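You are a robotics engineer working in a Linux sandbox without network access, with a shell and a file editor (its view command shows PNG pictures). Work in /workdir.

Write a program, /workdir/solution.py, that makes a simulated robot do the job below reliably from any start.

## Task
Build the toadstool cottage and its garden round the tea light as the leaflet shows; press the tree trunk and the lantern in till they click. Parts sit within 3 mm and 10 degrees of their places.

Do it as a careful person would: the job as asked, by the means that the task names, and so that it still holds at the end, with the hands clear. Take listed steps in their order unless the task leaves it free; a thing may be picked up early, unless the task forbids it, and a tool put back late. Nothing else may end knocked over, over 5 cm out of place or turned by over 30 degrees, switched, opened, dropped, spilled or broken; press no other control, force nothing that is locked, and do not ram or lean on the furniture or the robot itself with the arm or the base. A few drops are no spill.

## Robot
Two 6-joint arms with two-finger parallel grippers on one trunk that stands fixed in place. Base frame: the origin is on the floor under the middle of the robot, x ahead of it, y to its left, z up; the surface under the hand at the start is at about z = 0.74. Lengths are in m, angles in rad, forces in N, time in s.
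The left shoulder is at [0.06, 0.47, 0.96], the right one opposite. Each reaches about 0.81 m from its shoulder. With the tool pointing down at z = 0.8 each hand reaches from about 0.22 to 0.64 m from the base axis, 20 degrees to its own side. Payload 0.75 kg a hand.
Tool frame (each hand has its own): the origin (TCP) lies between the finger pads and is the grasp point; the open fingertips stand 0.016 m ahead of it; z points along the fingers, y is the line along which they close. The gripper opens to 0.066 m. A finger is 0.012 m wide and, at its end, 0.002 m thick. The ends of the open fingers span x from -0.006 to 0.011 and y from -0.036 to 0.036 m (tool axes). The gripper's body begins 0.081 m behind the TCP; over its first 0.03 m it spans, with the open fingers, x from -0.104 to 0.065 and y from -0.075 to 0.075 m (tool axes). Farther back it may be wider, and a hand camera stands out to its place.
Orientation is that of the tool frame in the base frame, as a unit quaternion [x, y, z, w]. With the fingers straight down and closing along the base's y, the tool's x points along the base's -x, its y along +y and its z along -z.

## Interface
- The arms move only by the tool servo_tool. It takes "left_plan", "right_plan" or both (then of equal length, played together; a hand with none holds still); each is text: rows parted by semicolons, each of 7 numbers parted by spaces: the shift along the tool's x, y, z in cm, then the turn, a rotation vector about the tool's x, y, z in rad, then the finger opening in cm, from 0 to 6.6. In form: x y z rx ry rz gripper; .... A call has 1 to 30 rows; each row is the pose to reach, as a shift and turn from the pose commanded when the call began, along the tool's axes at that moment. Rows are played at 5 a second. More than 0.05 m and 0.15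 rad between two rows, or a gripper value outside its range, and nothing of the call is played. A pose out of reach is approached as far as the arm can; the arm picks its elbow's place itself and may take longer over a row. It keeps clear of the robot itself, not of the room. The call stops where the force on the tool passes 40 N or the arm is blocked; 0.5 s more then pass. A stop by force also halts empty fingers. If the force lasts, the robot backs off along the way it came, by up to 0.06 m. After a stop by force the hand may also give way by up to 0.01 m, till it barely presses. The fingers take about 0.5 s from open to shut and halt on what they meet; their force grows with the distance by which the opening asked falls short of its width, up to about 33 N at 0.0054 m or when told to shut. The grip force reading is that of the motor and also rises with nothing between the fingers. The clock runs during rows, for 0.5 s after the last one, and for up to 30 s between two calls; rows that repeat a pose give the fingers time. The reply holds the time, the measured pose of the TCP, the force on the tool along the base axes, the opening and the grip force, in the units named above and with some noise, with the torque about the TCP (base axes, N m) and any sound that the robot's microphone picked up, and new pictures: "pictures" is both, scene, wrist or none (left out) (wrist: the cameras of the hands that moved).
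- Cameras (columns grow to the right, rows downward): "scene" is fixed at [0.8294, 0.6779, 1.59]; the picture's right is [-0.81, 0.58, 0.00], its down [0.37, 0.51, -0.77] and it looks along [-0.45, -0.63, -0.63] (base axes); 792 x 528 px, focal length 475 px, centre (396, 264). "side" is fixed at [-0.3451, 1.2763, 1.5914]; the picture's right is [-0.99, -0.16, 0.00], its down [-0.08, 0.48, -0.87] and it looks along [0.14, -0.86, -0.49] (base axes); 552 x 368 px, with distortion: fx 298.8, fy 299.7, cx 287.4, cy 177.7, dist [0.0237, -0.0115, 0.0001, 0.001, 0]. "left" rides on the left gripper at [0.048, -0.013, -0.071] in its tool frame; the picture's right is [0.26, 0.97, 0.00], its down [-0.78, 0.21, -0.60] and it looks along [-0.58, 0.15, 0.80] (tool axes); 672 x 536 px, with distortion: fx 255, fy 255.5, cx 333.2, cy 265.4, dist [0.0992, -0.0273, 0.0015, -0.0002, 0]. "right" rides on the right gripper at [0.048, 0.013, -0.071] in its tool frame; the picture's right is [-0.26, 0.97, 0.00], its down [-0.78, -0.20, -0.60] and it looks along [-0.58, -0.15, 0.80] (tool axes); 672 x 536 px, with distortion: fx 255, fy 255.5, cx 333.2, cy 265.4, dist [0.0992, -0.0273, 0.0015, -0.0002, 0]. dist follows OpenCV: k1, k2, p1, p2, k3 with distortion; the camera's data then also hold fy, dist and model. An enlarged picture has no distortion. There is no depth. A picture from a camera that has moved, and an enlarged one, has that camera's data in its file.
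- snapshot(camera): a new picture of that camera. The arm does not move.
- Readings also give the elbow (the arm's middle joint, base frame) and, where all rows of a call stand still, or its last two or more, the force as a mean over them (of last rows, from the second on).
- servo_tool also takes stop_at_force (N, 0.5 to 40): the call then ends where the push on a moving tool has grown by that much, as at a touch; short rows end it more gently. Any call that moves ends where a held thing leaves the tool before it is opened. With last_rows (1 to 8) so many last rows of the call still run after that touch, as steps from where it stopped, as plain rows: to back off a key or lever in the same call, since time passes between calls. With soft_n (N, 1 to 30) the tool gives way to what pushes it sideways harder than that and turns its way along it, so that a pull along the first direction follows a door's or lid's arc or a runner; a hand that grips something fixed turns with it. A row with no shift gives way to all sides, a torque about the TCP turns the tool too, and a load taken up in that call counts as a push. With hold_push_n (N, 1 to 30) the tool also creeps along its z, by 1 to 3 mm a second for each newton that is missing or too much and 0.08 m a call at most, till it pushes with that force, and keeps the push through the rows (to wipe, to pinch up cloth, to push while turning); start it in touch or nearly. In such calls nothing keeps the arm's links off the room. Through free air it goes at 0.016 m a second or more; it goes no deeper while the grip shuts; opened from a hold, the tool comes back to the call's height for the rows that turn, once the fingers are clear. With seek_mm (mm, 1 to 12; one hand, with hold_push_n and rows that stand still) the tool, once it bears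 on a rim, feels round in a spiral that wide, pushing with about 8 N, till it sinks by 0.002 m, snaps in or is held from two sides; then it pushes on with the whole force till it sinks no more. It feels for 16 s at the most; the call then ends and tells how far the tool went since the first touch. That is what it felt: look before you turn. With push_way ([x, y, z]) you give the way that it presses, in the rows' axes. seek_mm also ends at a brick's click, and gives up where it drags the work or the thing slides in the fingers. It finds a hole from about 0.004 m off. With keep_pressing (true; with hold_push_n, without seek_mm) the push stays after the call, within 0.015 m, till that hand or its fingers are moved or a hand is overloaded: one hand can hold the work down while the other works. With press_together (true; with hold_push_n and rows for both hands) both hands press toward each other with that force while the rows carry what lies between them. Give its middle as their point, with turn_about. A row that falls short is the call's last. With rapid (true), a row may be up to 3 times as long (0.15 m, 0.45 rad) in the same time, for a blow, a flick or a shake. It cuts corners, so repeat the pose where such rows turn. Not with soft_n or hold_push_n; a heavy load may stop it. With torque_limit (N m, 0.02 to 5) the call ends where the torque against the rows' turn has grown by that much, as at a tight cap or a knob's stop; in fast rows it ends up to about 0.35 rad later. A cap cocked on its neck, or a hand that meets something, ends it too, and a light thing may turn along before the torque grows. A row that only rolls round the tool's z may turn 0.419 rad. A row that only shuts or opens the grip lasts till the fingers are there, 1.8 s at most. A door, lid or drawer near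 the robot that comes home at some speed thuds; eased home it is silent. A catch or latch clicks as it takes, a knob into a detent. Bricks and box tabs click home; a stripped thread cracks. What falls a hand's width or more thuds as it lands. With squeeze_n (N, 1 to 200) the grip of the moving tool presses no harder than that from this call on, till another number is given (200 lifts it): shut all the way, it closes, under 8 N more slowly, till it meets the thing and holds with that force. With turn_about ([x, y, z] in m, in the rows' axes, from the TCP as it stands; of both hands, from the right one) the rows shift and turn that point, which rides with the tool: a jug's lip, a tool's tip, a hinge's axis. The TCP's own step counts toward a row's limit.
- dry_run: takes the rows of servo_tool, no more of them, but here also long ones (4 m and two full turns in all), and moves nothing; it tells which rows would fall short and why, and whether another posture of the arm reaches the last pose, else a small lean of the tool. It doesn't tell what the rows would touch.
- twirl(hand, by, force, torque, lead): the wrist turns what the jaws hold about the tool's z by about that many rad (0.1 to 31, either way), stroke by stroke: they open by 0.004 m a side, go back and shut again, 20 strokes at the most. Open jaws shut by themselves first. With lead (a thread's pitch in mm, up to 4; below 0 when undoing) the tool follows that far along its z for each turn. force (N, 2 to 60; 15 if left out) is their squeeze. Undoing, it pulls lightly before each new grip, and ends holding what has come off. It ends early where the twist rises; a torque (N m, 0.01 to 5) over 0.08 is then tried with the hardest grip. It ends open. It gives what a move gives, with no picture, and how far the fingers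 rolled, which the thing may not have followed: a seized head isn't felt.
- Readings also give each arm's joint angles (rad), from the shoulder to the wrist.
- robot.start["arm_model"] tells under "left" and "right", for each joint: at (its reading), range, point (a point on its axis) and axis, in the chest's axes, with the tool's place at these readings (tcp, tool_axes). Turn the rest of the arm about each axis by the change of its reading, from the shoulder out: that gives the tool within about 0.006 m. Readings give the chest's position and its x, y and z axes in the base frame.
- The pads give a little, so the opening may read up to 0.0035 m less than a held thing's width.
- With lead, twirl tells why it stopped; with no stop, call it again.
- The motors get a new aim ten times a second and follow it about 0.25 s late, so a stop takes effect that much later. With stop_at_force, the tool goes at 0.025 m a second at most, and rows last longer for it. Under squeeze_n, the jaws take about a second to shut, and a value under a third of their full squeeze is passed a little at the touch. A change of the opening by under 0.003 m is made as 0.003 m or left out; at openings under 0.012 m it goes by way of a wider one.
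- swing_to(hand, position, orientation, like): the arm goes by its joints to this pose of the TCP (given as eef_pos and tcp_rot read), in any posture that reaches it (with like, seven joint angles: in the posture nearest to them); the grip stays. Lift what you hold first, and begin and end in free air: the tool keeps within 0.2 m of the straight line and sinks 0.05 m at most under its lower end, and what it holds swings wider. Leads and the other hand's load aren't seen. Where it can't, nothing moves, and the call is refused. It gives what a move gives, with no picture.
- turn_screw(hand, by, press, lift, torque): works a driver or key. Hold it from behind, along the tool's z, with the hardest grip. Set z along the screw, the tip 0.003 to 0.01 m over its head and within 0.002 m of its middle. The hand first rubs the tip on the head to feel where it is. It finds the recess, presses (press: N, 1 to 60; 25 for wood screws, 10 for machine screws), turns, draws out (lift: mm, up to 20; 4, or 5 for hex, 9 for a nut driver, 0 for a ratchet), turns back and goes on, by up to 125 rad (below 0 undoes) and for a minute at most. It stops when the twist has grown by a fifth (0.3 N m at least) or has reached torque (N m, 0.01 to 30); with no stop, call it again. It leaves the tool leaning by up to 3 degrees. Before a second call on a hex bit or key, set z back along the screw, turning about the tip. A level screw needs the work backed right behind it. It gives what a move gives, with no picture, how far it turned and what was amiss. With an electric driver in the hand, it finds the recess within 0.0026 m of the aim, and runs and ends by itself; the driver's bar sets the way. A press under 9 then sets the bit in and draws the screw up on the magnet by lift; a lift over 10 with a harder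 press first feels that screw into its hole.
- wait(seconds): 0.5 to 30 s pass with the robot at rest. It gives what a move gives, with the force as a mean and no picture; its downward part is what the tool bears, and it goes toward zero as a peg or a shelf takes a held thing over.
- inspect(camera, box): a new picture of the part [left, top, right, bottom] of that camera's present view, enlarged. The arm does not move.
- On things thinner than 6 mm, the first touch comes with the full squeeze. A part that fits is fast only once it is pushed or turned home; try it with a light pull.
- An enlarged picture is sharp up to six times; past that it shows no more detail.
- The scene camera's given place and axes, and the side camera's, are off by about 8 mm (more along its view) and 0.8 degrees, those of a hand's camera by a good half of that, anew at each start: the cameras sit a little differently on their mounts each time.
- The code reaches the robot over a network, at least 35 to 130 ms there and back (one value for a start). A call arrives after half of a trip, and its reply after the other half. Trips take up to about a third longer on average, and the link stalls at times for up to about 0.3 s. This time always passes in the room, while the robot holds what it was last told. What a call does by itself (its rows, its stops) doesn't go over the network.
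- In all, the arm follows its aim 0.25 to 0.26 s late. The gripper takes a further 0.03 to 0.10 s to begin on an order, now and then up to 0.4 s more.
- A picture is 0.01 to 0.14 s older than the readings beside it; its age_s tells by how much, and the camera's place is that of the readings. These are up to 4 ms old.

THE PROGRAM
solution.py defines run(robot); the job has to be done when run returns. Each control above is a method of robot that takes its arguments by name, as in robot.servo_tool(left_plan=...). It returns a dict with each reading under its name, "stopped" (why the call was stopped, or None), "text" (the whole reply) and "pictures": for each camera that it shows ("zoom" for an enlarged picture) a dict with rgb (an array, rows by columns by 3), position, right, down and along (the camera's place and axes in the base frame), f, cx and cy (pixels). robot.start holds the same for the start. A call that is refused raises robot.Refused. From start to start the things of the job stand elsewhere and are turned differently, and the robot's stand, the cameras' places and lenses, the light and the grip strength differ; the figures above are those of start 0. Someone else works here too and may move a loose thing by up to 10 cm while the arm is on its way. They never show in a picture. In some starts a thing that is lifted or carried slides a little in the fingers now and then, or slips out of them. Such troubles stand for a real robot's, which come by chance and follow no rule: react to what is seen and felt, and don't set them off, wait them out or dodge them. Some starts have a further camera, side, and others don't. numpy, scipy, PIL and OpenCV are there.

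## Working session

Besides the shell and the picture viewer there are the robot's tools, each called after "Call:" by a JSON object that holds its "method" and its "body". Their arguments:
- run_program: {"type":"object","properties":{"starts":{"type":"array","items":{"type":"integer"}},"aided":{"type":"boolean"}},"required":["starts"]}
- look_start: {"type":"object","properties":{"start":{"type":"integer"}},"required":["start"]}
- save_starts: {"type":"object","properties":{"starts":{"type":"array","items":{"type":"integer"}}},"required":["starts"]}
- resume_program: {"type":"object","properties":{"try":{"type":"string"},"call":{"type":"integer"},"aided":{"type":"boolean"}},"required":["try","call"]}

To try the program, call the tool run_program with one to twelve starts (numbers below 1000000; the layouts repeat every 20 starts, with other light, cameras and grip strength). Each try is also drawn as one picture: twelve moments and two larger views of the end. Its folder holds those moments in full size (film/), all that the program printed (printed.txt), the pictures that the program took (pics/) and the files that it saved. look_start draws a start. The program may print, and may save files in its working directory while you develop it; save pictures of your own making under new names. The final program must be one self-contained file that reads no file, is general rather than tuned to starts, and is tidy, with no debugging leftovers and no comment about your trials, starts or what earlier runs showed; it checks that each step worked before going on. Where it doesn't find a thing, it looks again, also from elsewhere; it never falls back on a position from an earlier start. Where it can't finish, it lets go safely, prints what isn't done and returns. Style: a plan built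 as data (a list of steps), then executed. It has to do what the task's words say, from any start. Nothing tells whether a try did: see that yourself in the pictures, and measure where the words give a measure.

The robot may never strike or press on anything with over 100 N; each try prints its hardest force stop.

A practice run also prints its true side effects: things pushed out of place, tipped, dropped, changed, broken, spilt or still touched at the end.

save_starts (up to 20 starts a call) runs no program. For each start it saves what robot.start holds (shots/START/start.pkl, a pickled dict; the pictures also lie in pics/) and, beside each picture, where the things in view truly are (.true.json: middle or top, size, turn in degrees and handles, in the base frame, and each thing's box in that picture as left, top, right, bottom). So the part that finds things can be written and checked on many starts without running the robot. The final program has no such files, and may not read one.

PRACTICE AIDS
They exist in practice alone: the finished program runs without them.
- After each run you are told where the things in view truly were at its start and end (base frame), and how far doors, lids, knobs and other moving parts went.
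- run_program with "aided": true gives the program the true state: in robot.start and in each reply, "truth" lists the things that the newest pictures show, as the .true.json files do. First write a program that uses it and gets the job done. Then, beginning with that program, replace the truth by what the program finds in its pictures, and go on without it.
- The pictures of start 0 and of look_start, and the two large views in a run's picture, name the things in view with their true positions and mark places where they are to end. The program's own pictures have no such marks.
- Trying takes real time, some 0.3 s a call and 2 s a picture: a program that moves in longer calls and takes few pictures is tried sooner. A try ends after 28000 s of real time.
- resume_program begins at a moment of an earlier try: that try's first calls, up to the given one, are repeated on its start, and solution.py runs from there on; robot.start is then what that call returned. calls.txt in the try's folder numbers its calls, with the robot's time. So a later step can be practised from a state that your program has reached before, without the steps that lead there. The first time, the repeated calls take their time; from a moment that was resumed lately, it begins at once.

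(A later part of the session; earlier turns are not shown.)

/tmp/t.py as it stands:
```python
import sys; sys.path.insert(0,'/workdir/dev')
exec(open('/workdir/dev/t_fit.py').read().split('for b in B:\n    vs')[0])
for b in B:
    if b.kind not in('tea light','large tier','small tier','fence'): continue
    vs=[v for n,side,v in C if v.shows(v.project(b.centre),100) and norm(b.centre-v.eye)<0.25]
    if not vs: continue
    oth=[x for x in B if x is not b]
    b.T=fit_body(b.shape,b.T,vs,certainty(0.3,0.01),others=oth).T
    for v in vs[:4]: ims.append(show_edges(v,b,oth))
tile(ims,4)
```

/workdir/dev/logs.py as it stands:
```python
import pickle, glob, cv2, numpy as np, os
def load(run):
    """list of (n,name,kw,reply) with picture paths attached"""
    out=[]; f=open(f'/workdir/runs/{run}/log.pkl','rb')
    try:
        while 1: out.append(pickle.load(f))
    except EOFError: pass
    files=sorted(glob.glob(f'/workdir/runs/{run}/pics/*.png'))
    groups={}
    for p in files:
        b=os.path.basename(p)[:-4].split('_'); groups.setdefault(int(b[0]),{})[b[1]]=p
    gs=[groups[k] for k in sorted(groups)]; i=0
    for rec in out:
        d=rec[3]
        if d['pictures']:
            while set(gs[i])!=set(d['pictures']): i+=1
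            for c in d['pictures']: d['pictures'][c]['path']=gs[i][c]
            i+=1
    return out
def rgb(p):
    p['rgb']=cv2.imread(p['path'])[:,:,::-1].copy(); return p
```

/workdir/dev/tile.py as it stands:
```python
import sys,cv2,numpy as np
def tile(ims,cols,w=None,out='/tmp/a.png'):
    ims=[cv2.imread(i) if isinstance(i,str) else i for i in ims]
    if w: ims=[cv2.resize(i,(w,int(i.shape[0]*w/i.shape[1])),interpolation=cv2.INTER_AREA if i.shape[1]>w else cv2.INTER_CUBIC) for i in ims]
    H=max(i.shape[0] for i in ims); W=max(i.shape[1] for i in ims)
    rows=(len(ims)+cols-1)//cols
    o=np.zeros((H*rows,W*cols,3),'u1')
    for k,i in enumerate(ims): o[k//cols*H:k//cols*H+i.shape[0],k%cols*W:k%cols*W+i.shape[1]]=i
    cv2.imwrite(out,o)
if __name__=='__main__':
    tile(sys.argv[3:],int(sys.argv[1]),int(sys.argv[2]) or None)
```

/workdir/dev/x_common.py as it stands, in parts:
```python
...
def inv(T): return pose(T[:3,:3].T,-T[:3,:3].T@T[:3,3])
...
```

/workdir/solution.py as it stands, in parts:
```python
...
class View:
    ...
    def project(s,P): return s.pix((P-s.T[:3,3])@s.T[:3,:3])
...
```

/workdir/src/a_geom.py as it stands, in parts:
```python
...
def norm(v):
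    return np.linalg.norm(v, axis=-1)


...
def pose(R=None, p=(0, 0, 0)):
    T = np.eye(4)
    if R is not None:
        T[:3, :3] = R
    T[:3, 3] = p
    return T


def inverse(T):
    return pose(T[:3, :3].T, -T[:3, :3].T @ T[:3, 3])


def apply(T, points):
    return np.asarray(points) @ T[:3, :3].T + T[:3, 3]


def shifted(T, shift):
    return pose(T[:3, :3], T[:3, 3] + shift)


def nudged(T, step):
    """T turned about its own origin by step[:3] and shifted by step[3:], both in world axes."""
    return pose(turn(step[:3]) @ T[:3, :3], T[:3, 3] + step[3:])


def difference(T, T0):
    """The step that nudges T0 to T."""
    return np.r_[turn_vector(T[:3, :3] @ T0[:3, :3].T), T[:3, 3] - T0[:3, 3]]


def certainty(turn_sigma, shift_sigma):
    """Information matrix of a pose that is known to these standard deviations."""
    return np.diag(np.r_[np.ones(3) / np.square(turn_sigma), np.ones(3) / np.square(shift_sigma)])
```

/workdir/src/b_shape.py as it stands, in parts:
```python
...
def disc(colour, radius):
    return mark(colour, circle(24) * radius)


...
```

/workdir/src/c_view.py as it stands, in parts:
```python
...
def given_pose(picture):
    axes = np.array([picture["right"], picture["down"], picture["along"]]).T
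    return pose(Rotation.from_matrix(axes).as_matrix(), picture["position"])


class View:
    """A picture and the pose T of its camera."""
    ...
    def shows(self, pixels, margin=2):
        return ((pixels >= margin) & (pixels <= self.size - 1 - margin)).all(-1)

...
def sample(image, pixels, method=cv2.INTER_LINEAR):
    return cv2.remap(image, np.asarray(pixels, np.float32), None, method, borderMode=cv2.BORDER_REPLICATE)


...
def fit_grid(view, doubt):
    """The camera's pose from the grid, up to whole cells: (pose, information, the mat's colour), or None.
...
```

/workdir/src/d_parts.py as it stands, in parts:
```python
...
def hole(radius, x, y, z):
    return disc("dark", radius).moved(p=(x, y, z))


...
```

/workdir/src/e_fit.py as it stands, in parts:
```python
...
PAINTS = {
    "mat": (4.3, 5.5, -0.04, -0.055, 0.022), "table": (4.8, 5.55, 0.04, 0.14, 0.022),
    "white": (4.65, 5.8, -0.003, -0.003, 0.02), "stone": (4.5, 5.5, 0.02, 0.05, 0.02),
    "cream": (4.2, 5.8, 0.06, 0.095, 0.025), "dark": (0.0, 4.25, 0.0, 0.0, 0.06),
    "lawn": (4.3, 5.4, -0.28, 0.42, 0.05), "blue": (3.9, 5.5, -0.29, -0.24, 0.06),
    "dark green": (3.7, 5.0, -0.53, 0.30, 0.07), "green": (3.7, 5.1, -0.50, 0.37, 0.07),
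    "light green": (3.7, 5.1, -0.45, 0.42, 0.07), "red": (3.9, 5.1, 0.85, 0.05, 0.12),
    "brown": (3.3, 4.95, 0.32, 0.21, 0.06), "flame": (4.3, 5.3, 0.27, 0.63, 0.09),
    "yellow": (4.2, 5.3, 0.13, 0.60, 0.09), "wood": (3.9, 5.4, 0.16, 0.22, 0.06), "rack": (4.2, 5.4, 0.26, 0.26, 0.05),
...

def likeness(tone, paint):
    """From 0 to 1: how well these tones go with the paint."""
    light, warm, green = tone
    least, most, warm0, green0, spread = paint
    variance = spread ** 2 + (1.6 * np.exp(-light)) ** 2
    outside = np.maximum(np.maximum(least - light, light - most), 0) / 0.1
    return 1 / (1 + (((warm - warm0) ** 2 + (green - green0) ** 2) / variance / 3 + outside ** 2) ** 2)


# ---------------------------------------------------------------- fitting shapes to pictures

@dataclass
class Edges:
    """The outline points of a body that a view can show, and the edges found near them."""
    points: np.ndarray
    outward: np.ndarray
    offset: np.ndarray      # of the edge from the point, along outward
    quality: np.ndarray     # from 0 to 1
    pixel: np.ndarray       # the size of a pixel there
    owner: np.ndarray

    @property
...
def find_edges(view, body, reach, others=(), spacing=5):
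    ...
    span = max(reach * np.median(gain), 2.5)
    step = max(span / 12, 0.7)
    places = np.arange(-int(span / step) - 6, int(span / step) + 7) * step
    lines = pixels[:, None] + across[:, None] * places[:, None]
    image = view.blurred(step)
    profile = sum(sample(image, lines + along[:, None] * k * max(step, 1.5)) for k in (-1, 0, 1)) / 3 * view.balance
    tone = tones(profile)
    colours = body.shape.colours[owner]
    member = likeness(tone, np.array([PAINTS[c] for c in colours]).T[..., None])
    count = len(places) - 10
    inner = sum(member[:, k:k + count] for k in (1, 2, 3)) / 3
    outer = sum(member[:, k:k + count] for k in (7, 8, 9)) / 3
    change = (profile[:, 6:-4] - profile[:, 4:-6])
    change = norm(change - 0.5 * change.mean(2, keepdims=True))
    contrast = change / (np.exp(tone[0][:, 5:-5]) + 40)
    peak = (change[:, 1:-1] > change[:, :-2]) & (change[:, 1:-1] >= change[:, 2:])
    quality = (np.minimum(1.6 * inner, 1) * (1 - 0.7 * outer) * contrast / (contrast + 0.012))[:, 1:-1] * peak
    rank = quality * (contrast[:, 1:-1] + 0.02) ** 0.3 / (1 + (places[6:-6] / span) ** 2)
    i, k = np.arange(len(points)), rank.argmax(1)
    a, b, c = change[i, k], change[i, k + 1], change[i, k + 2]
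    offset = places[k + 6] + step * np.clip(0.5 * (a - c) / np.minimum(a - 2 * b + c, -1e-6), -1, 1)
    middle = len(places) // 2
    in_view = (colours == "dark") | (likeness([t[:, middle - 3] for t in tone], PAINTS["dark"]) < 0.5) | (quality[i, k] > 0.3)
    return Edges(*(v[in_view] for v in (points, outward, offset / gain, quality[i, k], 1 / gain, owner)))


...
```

View /tmp/a.png

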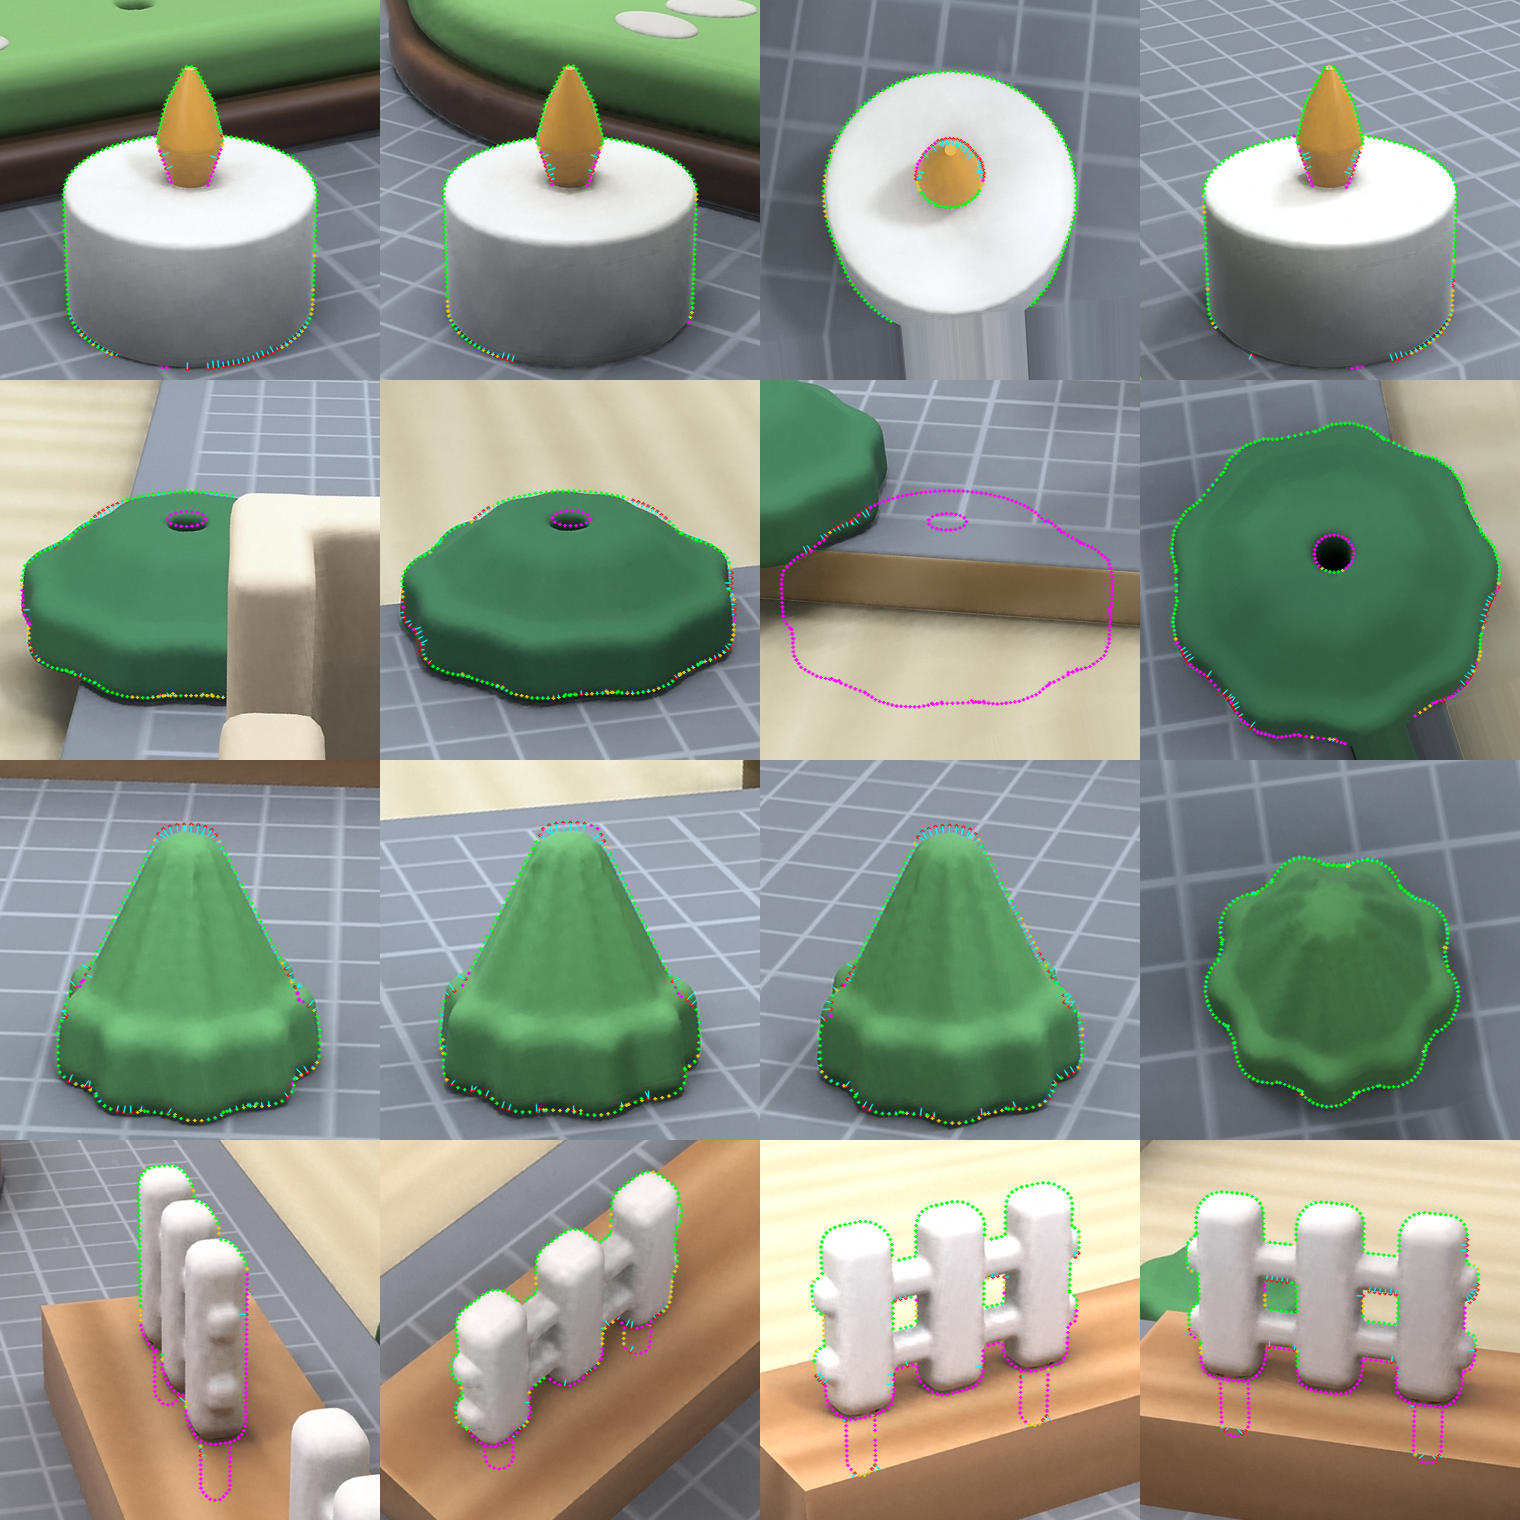

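```bash
cd /workdir && python - <<'E'
s=open('src/e_fit.py').read()
a=s.index('def likeness'); b=s.index('# ---------------------------------------------------------------- fitting')
s=s[:a]+'''def unlikeness(tone, paint):
    """How far these tones lie from the paint, in standard deviations."""
    light, warm, green = tone
    least, most, warm0, green0, spread = paint
    variance = spread ** 2 + (1.6 * np.exp(-light)) ** 2
    outside = np.maximum(np.maximum(least - light, light - most), 0) / 0.08
    return np.sqrt(((warm - warm0) ** 2 + (green - green0) ** 2) / variance + outside ** 2)


'''+s[b:]
s=s.replace('''    member = likeness(tone, np.array([PAINTS[c] for c in colours]).T[..., None])
''','''    apart = unlikeness(tone, np.array([PAINTS[c] for c in colours]).T[..., None])
''').replace('sum(member[','sum(apart[').replace('''    quality = (np.minimum(1.6 * inner, 1) * (1 - 0.7 * outer) * contrast / (contrast + 0.012))[:, 1:-1] * peak
''','''    painted = (0.25 + 0.75 * np.clip((outer - inner) / (1.5 + 0.5 * inner), -0.3, 1)) / (1 + (inner / 5) ** 4)
    quality = (painted * contrast ** 2 / (contrast ** 2 + 0.015 ** 2))[:, 1:-1] * peak
''').replace('''(likeness([t[:, middle - 3] for t in tone], PAINTS["dark"]) < 0.5)''','''(unlikeness([t[:, middle - 3] for t in tone], PAINTS["dark"]) > 1.7)''')
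s=s.replace('"dark": (0.0, 4.25, 0.0, 0.0, 0.06),','"dark": (0.0, 4.25, 0.0, 0.0, 0.06),\n    "hole": (0.0, 4.1, 0.0, 0.15, 0.5),').replace('"flame": (4.3, 5.3, 0.27, 0.63, 0.09)','"flame": (4.3, 5.3, 0.25, 0.58, 0.1)').replace('"white": (4.65,','"white": (4.5,')
open('src/e_fit.py','w').write(s)
s=open('src/d_parts.py').read()
s=s.replace('disc("dark"','disc("hole"')
open('src/d_parts.py','w').write(s)
E
cat > src/f_kinematics.py <<'E'

# ---------------------------------------------------------------- kinematics
# An arm's six angles: waist, shoulder, elbow, forearm roll, wrist pitch, wrist roll.

UPPER_ARM, FOREARM, HAND = np.array([0.0595, 0.0, 0.3]), 0.3, 0.1998
LOWEST = np.array([-3.054, -1.815, 0.035, -3.054, -1.833, -3.054])
HIGHEST = np.array([3.054, 1.222, 3.107, 3.054, 2.199, 3.054])
ENCODER_NOISE = 0.0006


def spin(axis, angles):
    """Rotations about y (axis 1) or z (axis 2) for an array of angles."""
    i, j = (2, 0) if axis == 1 else (0, 1)
    R = np.zeros(np.shape(angles) + (3, 3))
    R[..., axis, axis] = 1
    R[..., i, i] = R[..., j, j] = np.cos(angles)
    R[..., j, i] = np.sin(angles)
    R[..., i, j] = -R[..., j, i]
    return R


def chain(angles):
    """The tool's pose from the shoulder, and each joint's axis and a point on it."""
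    frames, R = [], np.eye(3)
    for k, axis in enumerate((2, 1, 1, 2, 1, 2)):
        R = R @ spin(axis, angles[..., k])
        frames.append(R)
    elbow = frames[1] @ UPPER_ARM
    wrist = elbow + FOREARM * frames[2][..., 2]
    T = np.zeros(angles.shape[:-1] + (4, 4))
    T[..., :3, :3], T[..., :3, 3], T[..., 3, 3] = R, wrist + HAND * R[..., 2], 1
    axes = np.stack([frame[..., axis] for frame, axis in zip(frames, (2, 1, 1, 2, 1, 2))], -2)
    return T, axes, np.stack([0 * elbow, 0 * elbow, elbow, wrist, wrist, wrist], -2)


def forward(angles):
    return chain(angles)[0]


def backward(T):
    """The angles that give the tool this pose from the shoulder, elbow up; nan where it is out of reach."""
    wrist = T[..., :3, 3] - HAND * T[..., :3, 2]
    upper, crook = norm(UPPER_ARM), np.arctan2(UPPER_ARM[0], UPPER_ARM[2])
    cosine = (norm(wrist) ** 2 - upper ** 2 - FOREARM ** 2) / (2 * upper * FOREARM)
    bend = np.arccos(np.where(np.abs(cosine) <= 1, cosine, np.nan))
    waist = np.arctan2(wrist[..., 1], wrist[..., 0])
    shoulder = (np.arctan2(norm(wrist[..., :2]), wrist[..., 2]) - crook
                - np.arctan2(FOREARM * np.sin(bend), upper + FOREARM * np.cos(bend)))
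    M = np.swapaxes(spin(2, waist) @ spin(1, shoulder + bend + crook), -1, -2) @ T[..., :3, :3]
    return np.stack([waist, shoulder, bend + crook, np.arctan2(M[..., 1, 2], M[..., 0, 2]),
                     np.arccos(np.clip(M[..., 2, 2], -1, 1)), np.arctan2(M[..., 2, 1], -M[..., 2, 0])], -1)


def differences(T, T0):
    turns = T[..., :3, :3] @ np.swapaxes(T0[..., :3, :3], -1, -2)
    vectors = Rotation.from_matrix(turns.reshape(-1, 3, 3)).as_rotvec().reshape(turns.shape[:-1])
    return np.concatenate([vectors, T[..., :3, 3] - T0[..., :3, 3]], -1)


class Calibration:
    """Learns from located pictures where an arm's tool and camera truly are at given readings.

    Parameters: steps of the shoulder's pose and of the camera's mount, offsets of the joints, their sag under weight.
    """
    DOUBT = np.r_[0.02, 0.02, 0.06, 0.2, 0.2, 0.02, [0.02] * 3, 0.006, 0.006, 0.012, 1e-4, [0.06] * 4, 0.012, [0.01] * 4]

    def __init__(self, shoulder, mount):
        self.given = pose(p=shoulder), mount
        self.values = np.zeros(len(self.DOUBT))
        self.covariance = np.diag(self.DOUBT ** 2)
        self.samples = []

    @property
    def shoulder(self):
        return nudged(self.given[0], self.values[:6])

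    @property
    def mount(self):
        return nudged(self.given[1], self.values[6:12])

    @staticmethod
    def slack(values, angles):
        T, axes, points = chain(angles)
        weight = T[..., :3, 3] - 0.1 * T[..., :3, 2]
        levers = -np.cross(axes, weight[..., None, :] - points)[..., 2]
        return values[12:18] + np.r_[0, values[18:] * (1, 1, 3, 3), 0] * levers

    def tool(self, angles, values=None):
        values = self.values if values is None else values
        return nudged(self.given[0], values[:6]) @ forward(angles + self.slack(values, angles))

    def camera(self, angles, values=None):
        values = self.values if values is None else values
        return self.tool(angles, values) @ nudged(self.given[1], values[6:12])

    def angles(self, tool):
        """The readings at which the tool has this pose in the world."""
        true = backward(inverse(self.shoulder) @ tool)
        return true - self.slack(self.values, true - self.slack(self.values, true))

    def slopes(self, angles):
        """The camera's poses and their derivatives by the parameters and by the readings."""
        T, h = self.camera(angles), 1e-5
        by_values = [self.camera(angles, self.values + step) for step in h * np.eye(len(self.values))]
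        by_angles = [self.camera(angles + step) for step in h * np.eye(6)]
        J = np.moveaxis(differences(np.array(by_values + by_angles), T), 0, -1) / h
        return T, J[..., :-6], J[..., -6:]

    @staticmethod
    def scatter(by_angles):
        return ENCODER_NOISE ** 2 * by_angles @ np.swapaxes(by_angles, -1, -2) + np.linalg.inv(certainty(0.0004, 0.15 * MM))

    def expect(self, angles):
        """The camera's pose at these readings and its covariance."""
        T, by_values, by_angles = self.slopes(angles)
        return T, by_values @ self.covariance @ by_values.T + self.scatter(by_angles)

    def learn(self, angles, T, covariance):
        self.samples = [s for s in self.samples if np.abs(s[0] - angles).max() > 0.05][-120:] + [(angles, T, covariance)]
        angles, seen, covariances = map(np.array, zip(*self.samples))
        for _ in range(3 if len(angles) < 12 else 1):
            T, J, by_angles = self.slopes(angles)
            miss = differences(seen, T)[..., None]
            weights = np.linalg.inv(covariances + self.scatter(by_angles))
            if len(angles) >= 12:
                weights /= np.maximum(np.swapaxes(miss, 1, 2) @ weights @ miss / 25, 1)
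            weighted = np.swapaxes(J, 1, 2) @ weights
            self.covariance = np.linalg.inv((weighted @ J).sum(0) + np.diag(self.DOUBT ** -2))
            self.values = self.values + self.covariance @ ((weighted @ miss).sum(0)[:, 0] - self.values / self.DOUBT ** 2)
E
cd dev && cat > t_cal.py <<'E'
from lib import *
def canon(side,q):
    s=-1 if side=='left' else 1
    return np.array([s*q[0],q[1],q[3],s*q[4],q[5],s*q[6]])
R,I,tab=pickle.load(open('ba.pkl','rb'))
print(R[0][0].keys())
E
python t_cal.py; python /tmp/t.py; python t_fit.py | grep -v '^   '
```

```text
dict_keys(['n', 'cam', 'side', 'v', 'G', 'uv', 'read', 'p'])
tea light    4 score 0.77 788 [ 0.01  0.13  5.14 -0.02 -0.04  0.06]
wall         4 score 0.71 2017 [-0.02  0.07 -0.37 -0.07 -0.06  0.04]
door         4 score 0.94 676 [ 0.04  0.05  0.33 -0.02 -0.06  0.01]
window       4 score 0.90 987 [-0.07  0.7  -0.17 -0.07  0.05  0.07]
window       5 score 0.83 1156 [-0.09 -0.02 -0.51  0.04 -0.05  0.09]
roof         4 score 0.92 904 [-0.06  0.02  0.09  0.03 -0.04  0.02]
spot         4 score 0.87 398 [ 0.22 -0.05  2.85  0.04  0.02  0.  ]
spot         4 score 0.78 280 [ 0.07  0.11  1.59 -0.01  0.    0.07]
large tier   4 score 0.59 819 [ 0.46 -0.33 -0.23  0.04  0.05  0.29]
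medium tier  4 score 0.67 711 [-0.13 -2.   -0.29  0.51 -0.2   0.43]
small tier   4 score 0.77 631 [ 0.37  0.47 -0.27 -0.15 -0.01  0.27]
fence        4 score 0.58 990 [-0.03 -0.47  0.08  0.2  -0.06  0.  ]
trunk        4 score 0.57 540 [-0.2   0.06  2.64 -0.02 -0.22 -0.04]
base         4 score 0.90 1156 [-0.07 -0.1  -0.04 -0.03 -0.04  0.09]
```

```bash
cd /workdir && python - <<'E'
s=open('src/f_kinematics.py').read()
a=s.index('    def learn(self')
s=s[:a]+'''    def cells(self, angles, T, information):
        """The whole cells that a pose found from the grid has to be shifted by, or None if that can't be told yet."""
        expected, covariance = self.expect(angles)
        miss, covariance = difference(T, expected), covariance + np.linalg.inv(information + certainty(1.0, 1.0))
        sure, flat = [0, 1, 2, 5], [3, 4]
        gain = covariance[np.ix_(flat, sure)] @ np.linalg.inv(covariance[np.ix_(sure, sure)])
        doubt = np.sqrt(np.diag(covariance[np.ix_(flat, flat)] - gain @ covariance[np.ix_(sure, flat)]))
        shift = (gain @ miss[sure] - miss[flat]) / CELL
        first = not any(sample.placed for sample in self.samples)
        if first or (doubt.max() < 1.3 * MM and np.abs(shift - np.round(shift)).max() < 0.35):
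            return np.r_[np.round(shift) * CELL, 0]
        return None

    def learn(self, sample):
        """Takes in a picture, and places it and earlier ones on the grid as soon as their cells are certain."""
        self.samples = [s for s in self.samples if np.abs(s.angles - sample.angles).max() > 0.05][-120:] + [sample]
        for waiting in [s for s in self.samples if not s.placed][::-1][:6]:
            shift = self.cells(waiting.angles, waiting.T, waiting.information)
            if shift is not None:
                waiting.T, waiting.placed = shifted(waiting.T, shift), True
            if shift is not None or waiting is sample:
                self.solve()

    def solve(self):
        angles, seen = np.array([s.angles for s in self.samples]), np.array([s.T for s in self.samples])
        covariances = np.array([np.linalg.inv(s.information + certainty(1.0, 1.0))
                                + np.diag([0, 0, 0, 1.0, 1.0, 0]) * (not s.placed) for s in self.samples])
        for _ in range(3 if len(angles) < 12 else 1):
            T, J, by_angles = self.slopes(angles)
            miss = differences(seen, T)[..., None]
            weights = np.linalg.inv(covariances + self.scatter(by_angles))
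            if len(angles) >= 12:
                weights /= np.maximum(np.swapaxes(miss, 1, 2) @ weights @ miss / 25, 1)
            weighted = np.swapaxes(J, 1, 2) @ weights
            self.covariance = np.linalg.inv((weighted @ J).sum(0) + np.diag(self.DOUBT ** -2))
            self.values = self.values + self.covariance @ ((weighted @ miss).sum(0)[:, 0] - self.values / self.DOUBT ** 2)
'''
s=s.replace('class Calibration:','''@dataclass
class Sighting:
    """A camera's pose as the grid gave it, with the arm's readings."""
    angles: np.ndarray
    T: np.ndarray
    information: np.ndarray
    placed: bool = False    # whether it is known in which cell of the grid it lies


class Calibration:''').replace('0.02, 0.02, 0.06, 0.2, 0.2, 0.02,','0.02, 0.02, 0.06, 0.02, 0.02, 0.02,')
open('src/f_kinematics.py','w').write(s)
E
cd dev && cat > t_cal.py <<'E'
from lib import *
def canon(side,q):
    s=-1 if side=='left' else 1
    return np.array([s*q[0],q[1],q[3],s*q[4],q[5],s*q[6]])
if not os.path.exists('/tmp/cal.pkl'):
    out={}
    for st in range(3):
        L=logs.load(f'005_start{st}')
        for n,name,kw,d,dt in L:
            for c,p in d['pictures'].items():
                if c in('left','right') and n>0:
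                    v=View(logs.rgb(dict(p)),shifted(given_pose(p),[0,0,-0.749])); r=fit_grid(v,(0.06,0.015))
                    tool=pose(Rotation.from_quat(d[c+'_tcp_rot']).as_matrix(),d[c+'_eef_pos'])
                    if r: out.setdefault((st,c),[]).append((canon(c,d[c+'_joint angles']),r[0],r[1],inverse(tool)@given_pose(p)))
    pickle.dump(out,open('/tmp/cal.pkl','wb'))
out=pickle.load(open('/tmp/cal.pkl','rb'))
for (st,c),S in out.items():
    cal=Calibration([0.06,0.47 if c=='left' else -0.47,0.211],S[0][3]); txt=[]; t=time.time()
    for a,T,I,_ in S:
        E,C=cal.expect(a); s=Sighting(a,T,I); cal.learn(s); d=difference(s.T,E)
        txt.append('%s%.1f/%.1f'%('' if s.placed else '?',norm(d[3:])*1e3,np.sqrt(np.trace(C[3:,3:]))*1e3))
    print(st,c,' '.join(txt),'unplaced',sum(not s.placed for s in cal.samples),'%.2fs'%(time.time()-t))
    print('   ',cal.values*1e3); print('   ',np.sqrt(np.diag(cal.covariance))*1e3)
E
python t_cal.py
```

```text
0 left 3.4/60.0 ?4.3/12.0 ?7.2/9.7 ?1.7/6.1 ?3.5/4.2 ?2.0/5.2 1.5/1.7 0.9/0.7 0.4/0.8 0.3/0.6 0.6/0.6 0.6/0.6 0.5/0.6 1.8/0.6 0.6/0.6 0.4/0.6 0.4/0.7 0.3/0.6 0.8/0.5 0.3/0.6 0.5/0.5 0.4/0.6 unplaced 0 0.71s
    [  3.69   7.35 -18.18   0.08   7.34   0.12  -1.3    8.28  -7.02  -2.82  -1.85   4.88  -0.    -2.83  -9.06  59.95 -13.4   -3.02   0.24  -0.03   7.24  -1.63]
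    [ 0.71  0.83  0.46  0.22  0.21  0.32  0.32  0.27 10.26  0.18  0.47  0.21  0.1   1.86  2.25  0.65  0.57 10.26  2.58  7.62  3.2   3.64]
0 right 6.0/52.5 ?2.6/9.5 ?9.2/8.2 ?1.1/7.1 ?0.8/4.0 ?8.4/3.8 0.7/0.9 0.5/0.6 0.7/0.7 0.5/0.6 0.6/0.6 0.5/0.5 0.7/0.6 0.4/0.5 0.0/0.5 0.8/0.6 0.3/0.5 0.6/0.7 0.5/0.6 0.1/0.5 0.7/0.6 0.3/0.5 unplaced 0 0.68s
    [  3.33   2.38 -14.79   3.74  -1.73   0.1   -2.35  -8.61   2.13   2.53  -0.    -2.8   -0.    -1.27  -2.49  42.67  -3.94   0.63   0.31   1.07   2.77   2.37]
    [ 0.67  0.79  0.43  0.23  0.21  0.34  0.25  0.24 10.25  0.16  0.53  0.21  0.1   1.73  2.34  0.67  0.69 10.25  2.62  7.65  4.11  3.18]
1 left 23.7/61.4 ?28.2/17.7 ?19.9/6.8 ?14.8/12.0 ?14.9/7.2 ?14.1/7.0 2.0/2.0 1.7/1.6 0.3/0.7 0.3/0.7 0.6/0.7 0.8/0.6 0.8/0.7 0.6/0.6 0.5/0.6 0.3/0.6 0.3/0.6 0.8/0.6 0.7/0.6 0.6/0.6 0.4/0.5 unplaced 0 0.70s
    [  5.3    4.95  -7.46   2.3   16.93   0.28  -7.43  -4.55 -36.02  -7.84  -1.96   6.48  -0.     2.38  -6.96  37.6   45.14 -13.75  -7.     7.83  -1.     1.21]
    [ 0.85  0.87  0.45  0.24  0.19  0.31  0.23  0.22 10.27  0.17  0.42  0.21  0.1   2.11  2.57  0.68  0.58 10.26  2.66  8.19  3.41  3.48]
1 right 15.2/64.7 ?9.5/10.5 ?10.4/7.4 ?12.0/4.8 ?8.3/4.0 ?3.3/4.0 ?8.3/3.2 1.0/0.9 0.3/0.6 0.8/0.6 0.6/0.6 0.4/0.6 0.1/0.6 0.6/0.6 0.4/0.6 0.3/0.6 0.4/0.6 0.4/0.6 0.3/0.6 0.2/0.6 0.4/0.6 1.1/0.6 unplaced 0 0.74s
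    [ -2.86   4.95   9.22   1.12  10.95   0.25   4.49  -4.13 -19.95   5.04   1.61 -11.99   0.    -7.06   7.15 -28.35  23.57  -7.14  -0.45  -6.05   4.07  -0.53]
    [ 0.7   0.8   0.41  0.23  0.17  0.34  0.26  0.23 10.25  0.17  0.54  0.21  0.1   2.13  2.51  0.68  0.68 10.25  2.96  7.97  3.41  3.26]
2 left 7.5/66.7 ?3.5/10.5 ?7.8/11.9 ?10.2/10.9 ?7.1/4.0 ?12.3/4.4 ?2.8/5.0 ?1.5/4.7 1.1/1.0 0.6/0.6 0.7/0.7 0.7/0.7 0.3/0.6 0.5/0.6 0.2/0.6 0.6/0.6 0.4/0.6 1.2/0.6 0.5/0.6 0.5/0.5 0.7/0.6 0.5/0.6 unplaced 0 0.84s
    [ -3.3   -6.12  23.58  -2.86  -6.92   0.21   2.19  -0.9   -5.7    7.63  -0.33  -8.68   0.    -0.61  11.73 -75.49  -1.49  -1.72   4.8  -11.32  -1.1   -2.48]
    [ 0.72  0.85  0.42  0.22  0.18  0.32  0.26  0.23 10.25  0.16  0.58  0.22  0.1   1.82  2.3   0.71  0.61 10.24  2.28  7.58  3.74  3.59]
2 right 13.5/56.3 ?18.5/12.3 ?9.8/8.7 ?13.3/13.2 ?9.8/8.1 ?10.0/2.8 ?9.4/10.4 ?10.5/3.0 1.3/1.4 0.5/0.6 0.5/0.6 0.5/0.6 1.0/0.7 0.3/0.6 0.5/0.6 0.4/0.5 0.4/0.6 0.4/0.7 0.4/0.5 1.0/0.7 0.6/0.7 0.5/0.6 unplaced 0 0.79s
    [ -2.43   0.06   6.6   -5.31  10.86  -0.53   7.57   1.66 -31.81   0.22  -0.17   2.69   0.     0.4   -4.23 -19.65   1.44 -11.49  -2.31   6.26   5.95   1.44]
    [ 0.78  0.89  0.47  0.26  0.17  0.36  0.24  0.2  10.26  0.15  0.49  0.19  0.1   1.91  2.26  0.67  0.68 10.25  2.44  7.5   3.93  2.92]
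```

```bash
cd /workdir && sed -i 's/\[0.02\] \* 3, 0.006, 0.006, 0.012, 1e-4, \[0.06\] \* 4, 0.012,/[0.008] * 3, 0.005, 0.005, 0.008, 1e-4, [0.05] * 5,/' src/f_kinematics.py && cat > src/h_arm.py <<'E'

# ---------------------------------------------------------------- an arm and its camera

MAT_HEIGHT = 0.749                  # above the floor, roughly
WIDE_OPEN = 66 * MM
ROW_SHIFT, ROW_TURN, MOST_ROWS = 0.04, 0.13, 30


def leaning(azimuth, tilt, roll=0.0):
    """The tool's axes when it points down, leaning toward the azimuth, with its camera behind at no roll."""
    return spin(2, azimuth) @ spin(1, -np.asarray(tilt)) @ np.diag([-1.0, 1.0, -1.0]) @ spin(2, roll)


def eased(path, pace=1.0):
    """Rows of angles along a polygon of angles, speeding up and slowing down gently."""
    path = np.array(path)
    fine = np.vstack([np.linspace(a, b, 12)[1:] for a, b in zip(path, path[1:])])
    fine = np.vstack([path[0], fine])
    steps = differences(forward(fine[1:]), forward(fine[:-1]))
    length = np.r_[0, np.cumsum(np.maximum(norm(steps[:, :3]) / ROW_TURN, norm(steps[:, 3:]) / ROW_SHIFT) / pace + 1e-9)]
    count = int(np.ceil(length[-1])) + 2
    speeds = np.minimum(np.minimum(np.arange(1, count + 1), np.arange(count, 0, -1)), 3)
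    while length[-1] * speeds.max() / speeds.sum() > 1:
        speeds = np.insert(speeds, len(speeds) // 2, speeds.max())
    stations = np.cumsum(speeds) / speeds.sum() * length[-1]
    return np.array([np.interp(stations, length, column) for column in fine.T]).T


class Arm:
    def __init__(self, robot, side):
        self.robot, self.side = robot, side
        self.sign = 1 if side == "right" else -1
        self.socket = np.array([0.06, -0.47 * self.sign, 0.96])     # the shoulder as the robot itself reckons
        self.read(robot.start)
        self.aim, self.aim_known, self.span = self.angles.copy(), False, self.opening
        tool = pose(Rotation.from_quat(robot.start[side + "_tcp_rot"]).as_matrix(), robot.start[side + "_eef_pos"])
        mount = inverse(tool) @ given_pose(robot.start["pictures"][side])
        self.calibration = Calibration(self.socket - MAT_HEIGHT * UP, mount)
        self.mat_colours = []

    def read(self, reply):
        q = reply[self.side + "_joint angles"]
        self.angles = np.array([self.sign * q[0], q[1], q[3], self.sign * q[4], q[5], self.sign * q[6]])
        self.opening = reply[self.side + "_opening"]
        self.force = np.array(reply[self.side + "_ft_force"])
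        self.reply = reply
        return reply

    def swing(self, aim):
        """Goes by the joints to an aim that is given outright, after which the arm's aim is known again."""
        T, a = shifted(forward(aim), self.socket), aim
        self.read(self.robot.swing_to(hand=self.side, position=T[:3, 3].tolist(),
                                      orientation=Rotation.from_matrix(T[:3, :3]).as_quat().tolist(),
                                      like=[self.sign * a[0], a[1], 0.0, a[2], self.sign * a[3], a[4], self.sign * a[5]]))
        self.aim, self.aim_known = np.array(aim), not self.reply["stopped"]

    def play(self, aims, span=None, **options):
        """Plays rows of aims, with the fingers asked to this span. Tells whether it got through."""
        self.span = self.span if span is None else span
        aims = np.array(aims)
        for part in np.array_split(aims, -(-len(aims) // MOST_ROWS)):
            steps = differences(inverse(forward(self.aim)) @ forward(part), np.eye(4))
            rows = np.c_[steps[:, 3:] * 100, steps[:, :3], np.full(len(part), self.span * 100)]
            plan = "; ".join(" ".join(f"{v:.5f}" for v in row) for row in rows)
            self.read(self.robot.servo_tool(**{self.side + "_plan": plan}, **options))
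            self.aim = part[-1]
            if self.reply["stopped"]:
                self.aim, self.aim_known = self.angles.copy(), False
                return False
        return True

    def look(self):
        """A picture from the hand, located by the grid as far as that shows."""
        picture = self.read(self.robot.snapshot(camera=self.side))["pictures"][self.side]
        expected, covariance = self.calibration.expect(self.angles)
        view = View(picture, expected)
        doubt = np.sqrt(np.diag(covariance))
        found = fit_grid(view, (3 * doubt[:3].max() + 0.01, 3 * doubt[5] + 2 * MM))
        view.sighting = None
        if found:
            T, information, colour = found
            view.sighting = Sighting(self.angles, T, information)
            self.calibration.learn(view.sighting)
            self.mat_colours.append(colour)
            expected, covariance = self.calibration.expect(self.angles)
            if view.sighting.placed:
                prior = np.linalg.inv(covariance)
                view.T = nudged(expected, np.linalg.solve(prior + information, information @ difference(view.sighting.T, expected)))
        if self.mat_colours:
            view.balance = MAT_COLOUR / np.median(self.mat_colours[:20], axis=0)
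        self.view = view
        return view

    def enlarge(self, points, border=1.25):
        """An enlarged picture round these points, from where the last picture was taken."""
        view = self.view
        pixels = view.project(np.reshape(points, (-1, 3)))
        middle, extent = (pixels.min(0) + pixels.max(0)) / 2, np.ptp(pixels, axis=0) * border
        size = view.size * np.clip((extent / view.size).max(), 1 / 6, 1)
        corner = np.clip(middle - size / 2, 0, view.size - size)
        box = np.r_[corner, corner + size].round().astype(int).tolist()
        close = View(self.robot.inspect(camera=self.side, box=box)["pictures"]["zoom"], view.T)
        close.balance, close.screens = view.balance, view.screens
        return close
E
cat > dev/x_log.py <<'E'

import pickle, time
class Logged:
    def __init__(s,robot):
        s.robot=robot; s.start=robot.start; s.Refused=robot.Refused; s.f=open('log.pkl','wb'); s.n=0; s.put('start',{},robot.start,0)
    def put(s,name,kw,r,dt):
        d={k:v for k,v in r.items() if k!='pictures'}
        d['pictures']={c:{a:b for a,b in p.items() if a!='rgb'} for c,p in (r.get('pictures') or {}).items()}
        pickle.dump((s.n,name,kw,d,dt),s.f); s.f.flush(); s.n+=1
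    def __getattr__(s,name):
        def call(**kw):
            t=time.time(); r=getattr(s.robot,name)(**kw); s.put(name,kw,r,time.time()-t); return r
        return call
def note(robot,tag,**data):
    with open('notes.pkl','ab') as f: pickle.dump((robot.n-1,tag,data),f)
np.set_printoptions(precision=2,suppress=True,linewidth=200)
E
cat > dev/mk.py <<'E'
import glob,sys
src=''.join(open(f).read() for f in sorted(glob.glob('/workdir/src/*.py')))
if len(sys.argv)>1: src+=open('/workdir/dev/x_log.py').read()+''.join(open(f).read() for f in sys.argv[1:])
open('/workdir/solution.py','w').write(src); compile(src,'s','exec'); print(len(src.splitlines()),'lines')
E
cat >> dev/logs.py <<'E'
def notes(run):
    out=[]; f=open(f'/workdir/runs/{run}/notes.pkl','rb')
    try:
        while 1: out.append(pickle.load(f))
    except EOFError: pass
    return out
E
cat > /tmp/common.py <<'E'
SURVEY=[(0.36,0.22,0.24,0,10,0),(0.33,0.33,0.17,-10,25,-50),(0.45,0.36,0.22,30,20,60),(0.47,0.22,0.15,0,45,0),(0.44,0.12,0.20,-60,30,30),
        (0.52,0.15,0.22,-30,15,-80),(0.36,0.08,0.15,-80,40,0),(0.30,0.15,0.22,-20,0,-40),(0.42,0.28,0.14,-100,35,20),(0.50,0.30,0.20,60,15,-30),(0.30,0.30,0.2,60,20,0)]
def rest(arm): return np.array([0.0,-0.3,1.85,0.0,1.4,0.0])
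def survey(robot,arm):
    arm.look(); arm.swing(arm.angles+[0,-0.01,0,0,0,0])
    for x,y,z,az,tilt,roll in SURVEY:
        m=-arm.sign; T=pose(leaning(m*az*DEG,tilt*DEG,m*roll*DEG),np.array([x,m*y,z+MAT_HEIGHT])-arm.socket); a=backward(T)
        ok=arm.play([*eased([arm.aim,a]),a]); v=arm.look(); note(robot,'survey',side=arm.side,T=v.T,aim=arm.aim,angles=arm.angles,placed=v.sighting and v.sighting.placed)
        print(arm.side,ok,v.sighting and v.sighting.placed,(arm.aim-arm.angles)*1e3)
    arm.play(eased([arm.aim,rest(arm)]))
def start(robot):
    arms=[Arm(robot,s) for s in('left','right')]
    arms[1].swing(arms[1].angles+[0,-0.01,0,0,0,0]); arms[1].play(eased([arms[1].aim,rest(arms[1])]))
    for arm in arms: survey(robot,arm)
    return arms
def true_angles(arm): return arm.calibration.angles(arm.view.T@inverse(arm.calibration.mount))
def goto(arm,T,hold=1,**kw):
    a=arm.calibration.angles(T)+[0,-0.01,0.002,0,0,0]; return arm.play([*eased([arm.aim,a])]+[a]*hold,**kw)
E
cat > /tmp/exp.py <<'E'
def run(robot):
    robot=Logged(robot); L,R=start(robot); rng=np.random.default_rng(1)
    for arm,P,az,tilt in ((L,[0.50,0.06,0.08],-40,30),(R,[0.53,-0.1,0.08],35,35)):
        goto(arm,pose(leaning(az*DEG,tilt*DEG),np.add(P,[0,0,0.05]))); goto(arm,pose(leaning(az*DEG,tilt*DEG),P)); a0=arm.aim.copy()
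        for mode,back,n,hold in (('slow',[.012,-.045,.025,0,0,0],6,2),('fast',[.012,-.045,.025,0,0,0],1,2),('all',[.012,-.045,-.025,.025,.025,.025],5,2)):
            for k in range(9):
                a=a0+np.r_[rng.uniform(-2,2,3)*1e-3,0,0,0]; b=a+back
                arm.play([b,b,b]+list(np.linspace(b,a,n+1)[1:])+[a]*hold); arm.look()
                note(robot,'trial',side=arm.side,mode=mode,aim=a,true=true_angles(arm),angles=arm.angles,T=arm.view.T)
        a=arm.aim.copy()
        for k in range(14):
            a=a+np.array([-1,1,1,0,0,0])*0.0008; arm.play([a,a]); arm.look(); note(robot,'trial',side=arm.side,mode='creep',aim=a,true=true_angles(arm),angles=arm.angles,T=arm.view.T)
        goto(arm,pose(leaning(az*DEG,tilt*DEG),np.add(P,[-0.05,0,0.1]))); arm.play(eased([arm.aim,rest(arm)]))
    # fingers
    P=np.array([0.42,0.0,0.10])
    for arm,other,m in ((L,R,1),(R,L,-1)):
        goto(arm,pose(leaning(-m*50*DEG,30*DEG),P+[0,0,0.05]))
        for span in (66,40,20,0):
            arm.play([arm.aim]*5,span=span*MM); v=arm.look(); tool=v.T@inverse(arm.calibration.mount)
            arm.enlarge(apply(tool,[[0,-span*MM/2-0.01,0.016],[0,span*MM/2+0.01,0.016],[0,0,-0.01]]),1.3)
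            note(robot,'own',side=arm.side,T=v.T,tool=tool,opening=arm.opening,balance=v.balance)
        if m<0: break
        for roll,span in ((0,40),(70,40),(-70,40),(150,40),(100,0)):
            goto(arm,pose(leaning(-m*50*DEG,10*DEG,roll*DEG),P),span=span*MM,hold=4); v=arm.look(); tool=v.T@inverse(arm.calibration.mount)
            for az,tilt,d in ((100,60,0.13),(55,55,0.14)):
                Rm=leaning(az*DEG,tilt*DEG); goto(other,pose(Rm,P+[0,0,0.03]-Rm[:,2]*d-Rm[:,0]*0.02)); w=other.look()
                other.enlarge(apply(tool,[[x,y,z] for x in(-.015,.015) for y in(-.03,.03) for z in(-.05,.02)]),1.1)
                note(robot,'other',side=arm.side,T=w.T,tool=tool,opening=arm.opening,balance=w.balance)
        other.play(eased([other.aim,rest(other)])); arm.play(eased([arm.aim,rest(arm)]),span=WIDE_OPEN)
    note(robot,'cal',values=[a.calibration.values for a in(L,R)],given=[a.calibration.given for a in (L,R)])
E
python dev/mk.py /tmp/common.py /tmp/exp.py && cd dev && python - <<'E'
from lib import *
exec(open('/tmp/common.py').read())
for x,y,z,az,tilt,roll in SURVEY: print(backward(pose(leaning(az*DEG,tilt*DEG,roll*DEG),np.array([x,y,z+MAT_HEIGHT])-[0.06,0.47,0.96])))
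P=np.array([0.42,0.0,0.10])
for az,tilt,d in ((100,60,0.13),(55,55,0.14)):
    Rm=leaning(az*DEG,tilt*DEG); print(backward(pose(Rm,P+[0,0,0.03]-Rm[:,2]*d-Rm[:,0]*0.02-[0.06,-0.47,0.211])))
for roll in (0,70,-70,150,100): print(backward(pose(leaning(-50*DEG,10*DEG,roll*DEG),P-[0.06,0.47,0.211])))
print(backward(pose(leaning(-40*DEG,30*DEG),np.array([0.5,0.06,0.08])-[0.06,0.47,0.211])), forward(rest(0))[:3,3])
E
```

```text
982 lines
[-0.76  0.05  1.76  0.13  1.21 -0.79]
[-0.59 -0.28  2.43  0.3   0.61 -1.51]
[-0.41  0.06  1.85  0.32  1.04 -0.02]
[-0.75  0.27  2.    1.16  0.55 -1.68]
[-0.67  0.29  1.65 -0.28  0.73  1.06]
[-0.62  0.56  1.08  0.03  1.24 -1.49]
[-0.76  0.29  1.92 -0.89  0.51  1.34]
[-0.93  0.17  1.66  0.    1.31 -1.28]
[-0.2   0.3   1.9  -0.72  1.05  2.3 ]
[-0.48  0.41  1.39  0.27  1.33 -2.11]
[-0.84 -0.08  2.08  0.35  1.26 -2.01]
[ 0.45  0.47  1.59  1.19  1.11 -1.89]
[ 0.88  0.05  2.1   1.19  0.07 -1.23]
[-0.92  0.85  0.94  0.01  1.17 -0.05]
[-0.92  0.85  0.94  0.01  1.17  1.17]
[-0.92  0.85  0.94  0.01  1.17 -1.27]
[-0.92  0.85  0.94  0.01  1.17  2.57]
[-0.92  0.85  0.94  0.01  1.17  1.7 ]
[-0.76  0.71  1.38  0.06  0.54 -0.11] [0.31 0.   0.11]
```

```bash
cd /workdir && sed -i 's/((100,60,0.13),(55,55,0.14))/((105,65,0.17),(75,55,0.18))/; s/P+\[0,0,0.03\]-Rm/P+[0,0,0.01]-Rm/' /tmp/exp.py && python dev/mk.py /tmp/common.py /tmp/exp.py && cd dev && python - <<'E'
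from lib import *
P=np.array([0.42,0.0,0.10])
for az,tilt,d in ((105,65,0.17),(75,55,0.18)):
    Rm=leaning(az*DEG,tilt*DEG); print(backward(pose(Rm,P+[0,0,0.01]-Rm[:,2]*d-Rm[:,0]*0.02-[0.06,-0.47,0.211])))
E
```

```text
982 lines
[ 0.33  0.56  1.53  1.22  1.3  -2.03]
[ 0.57  0.08  2.06  1.29  0.61 -1.72]
```

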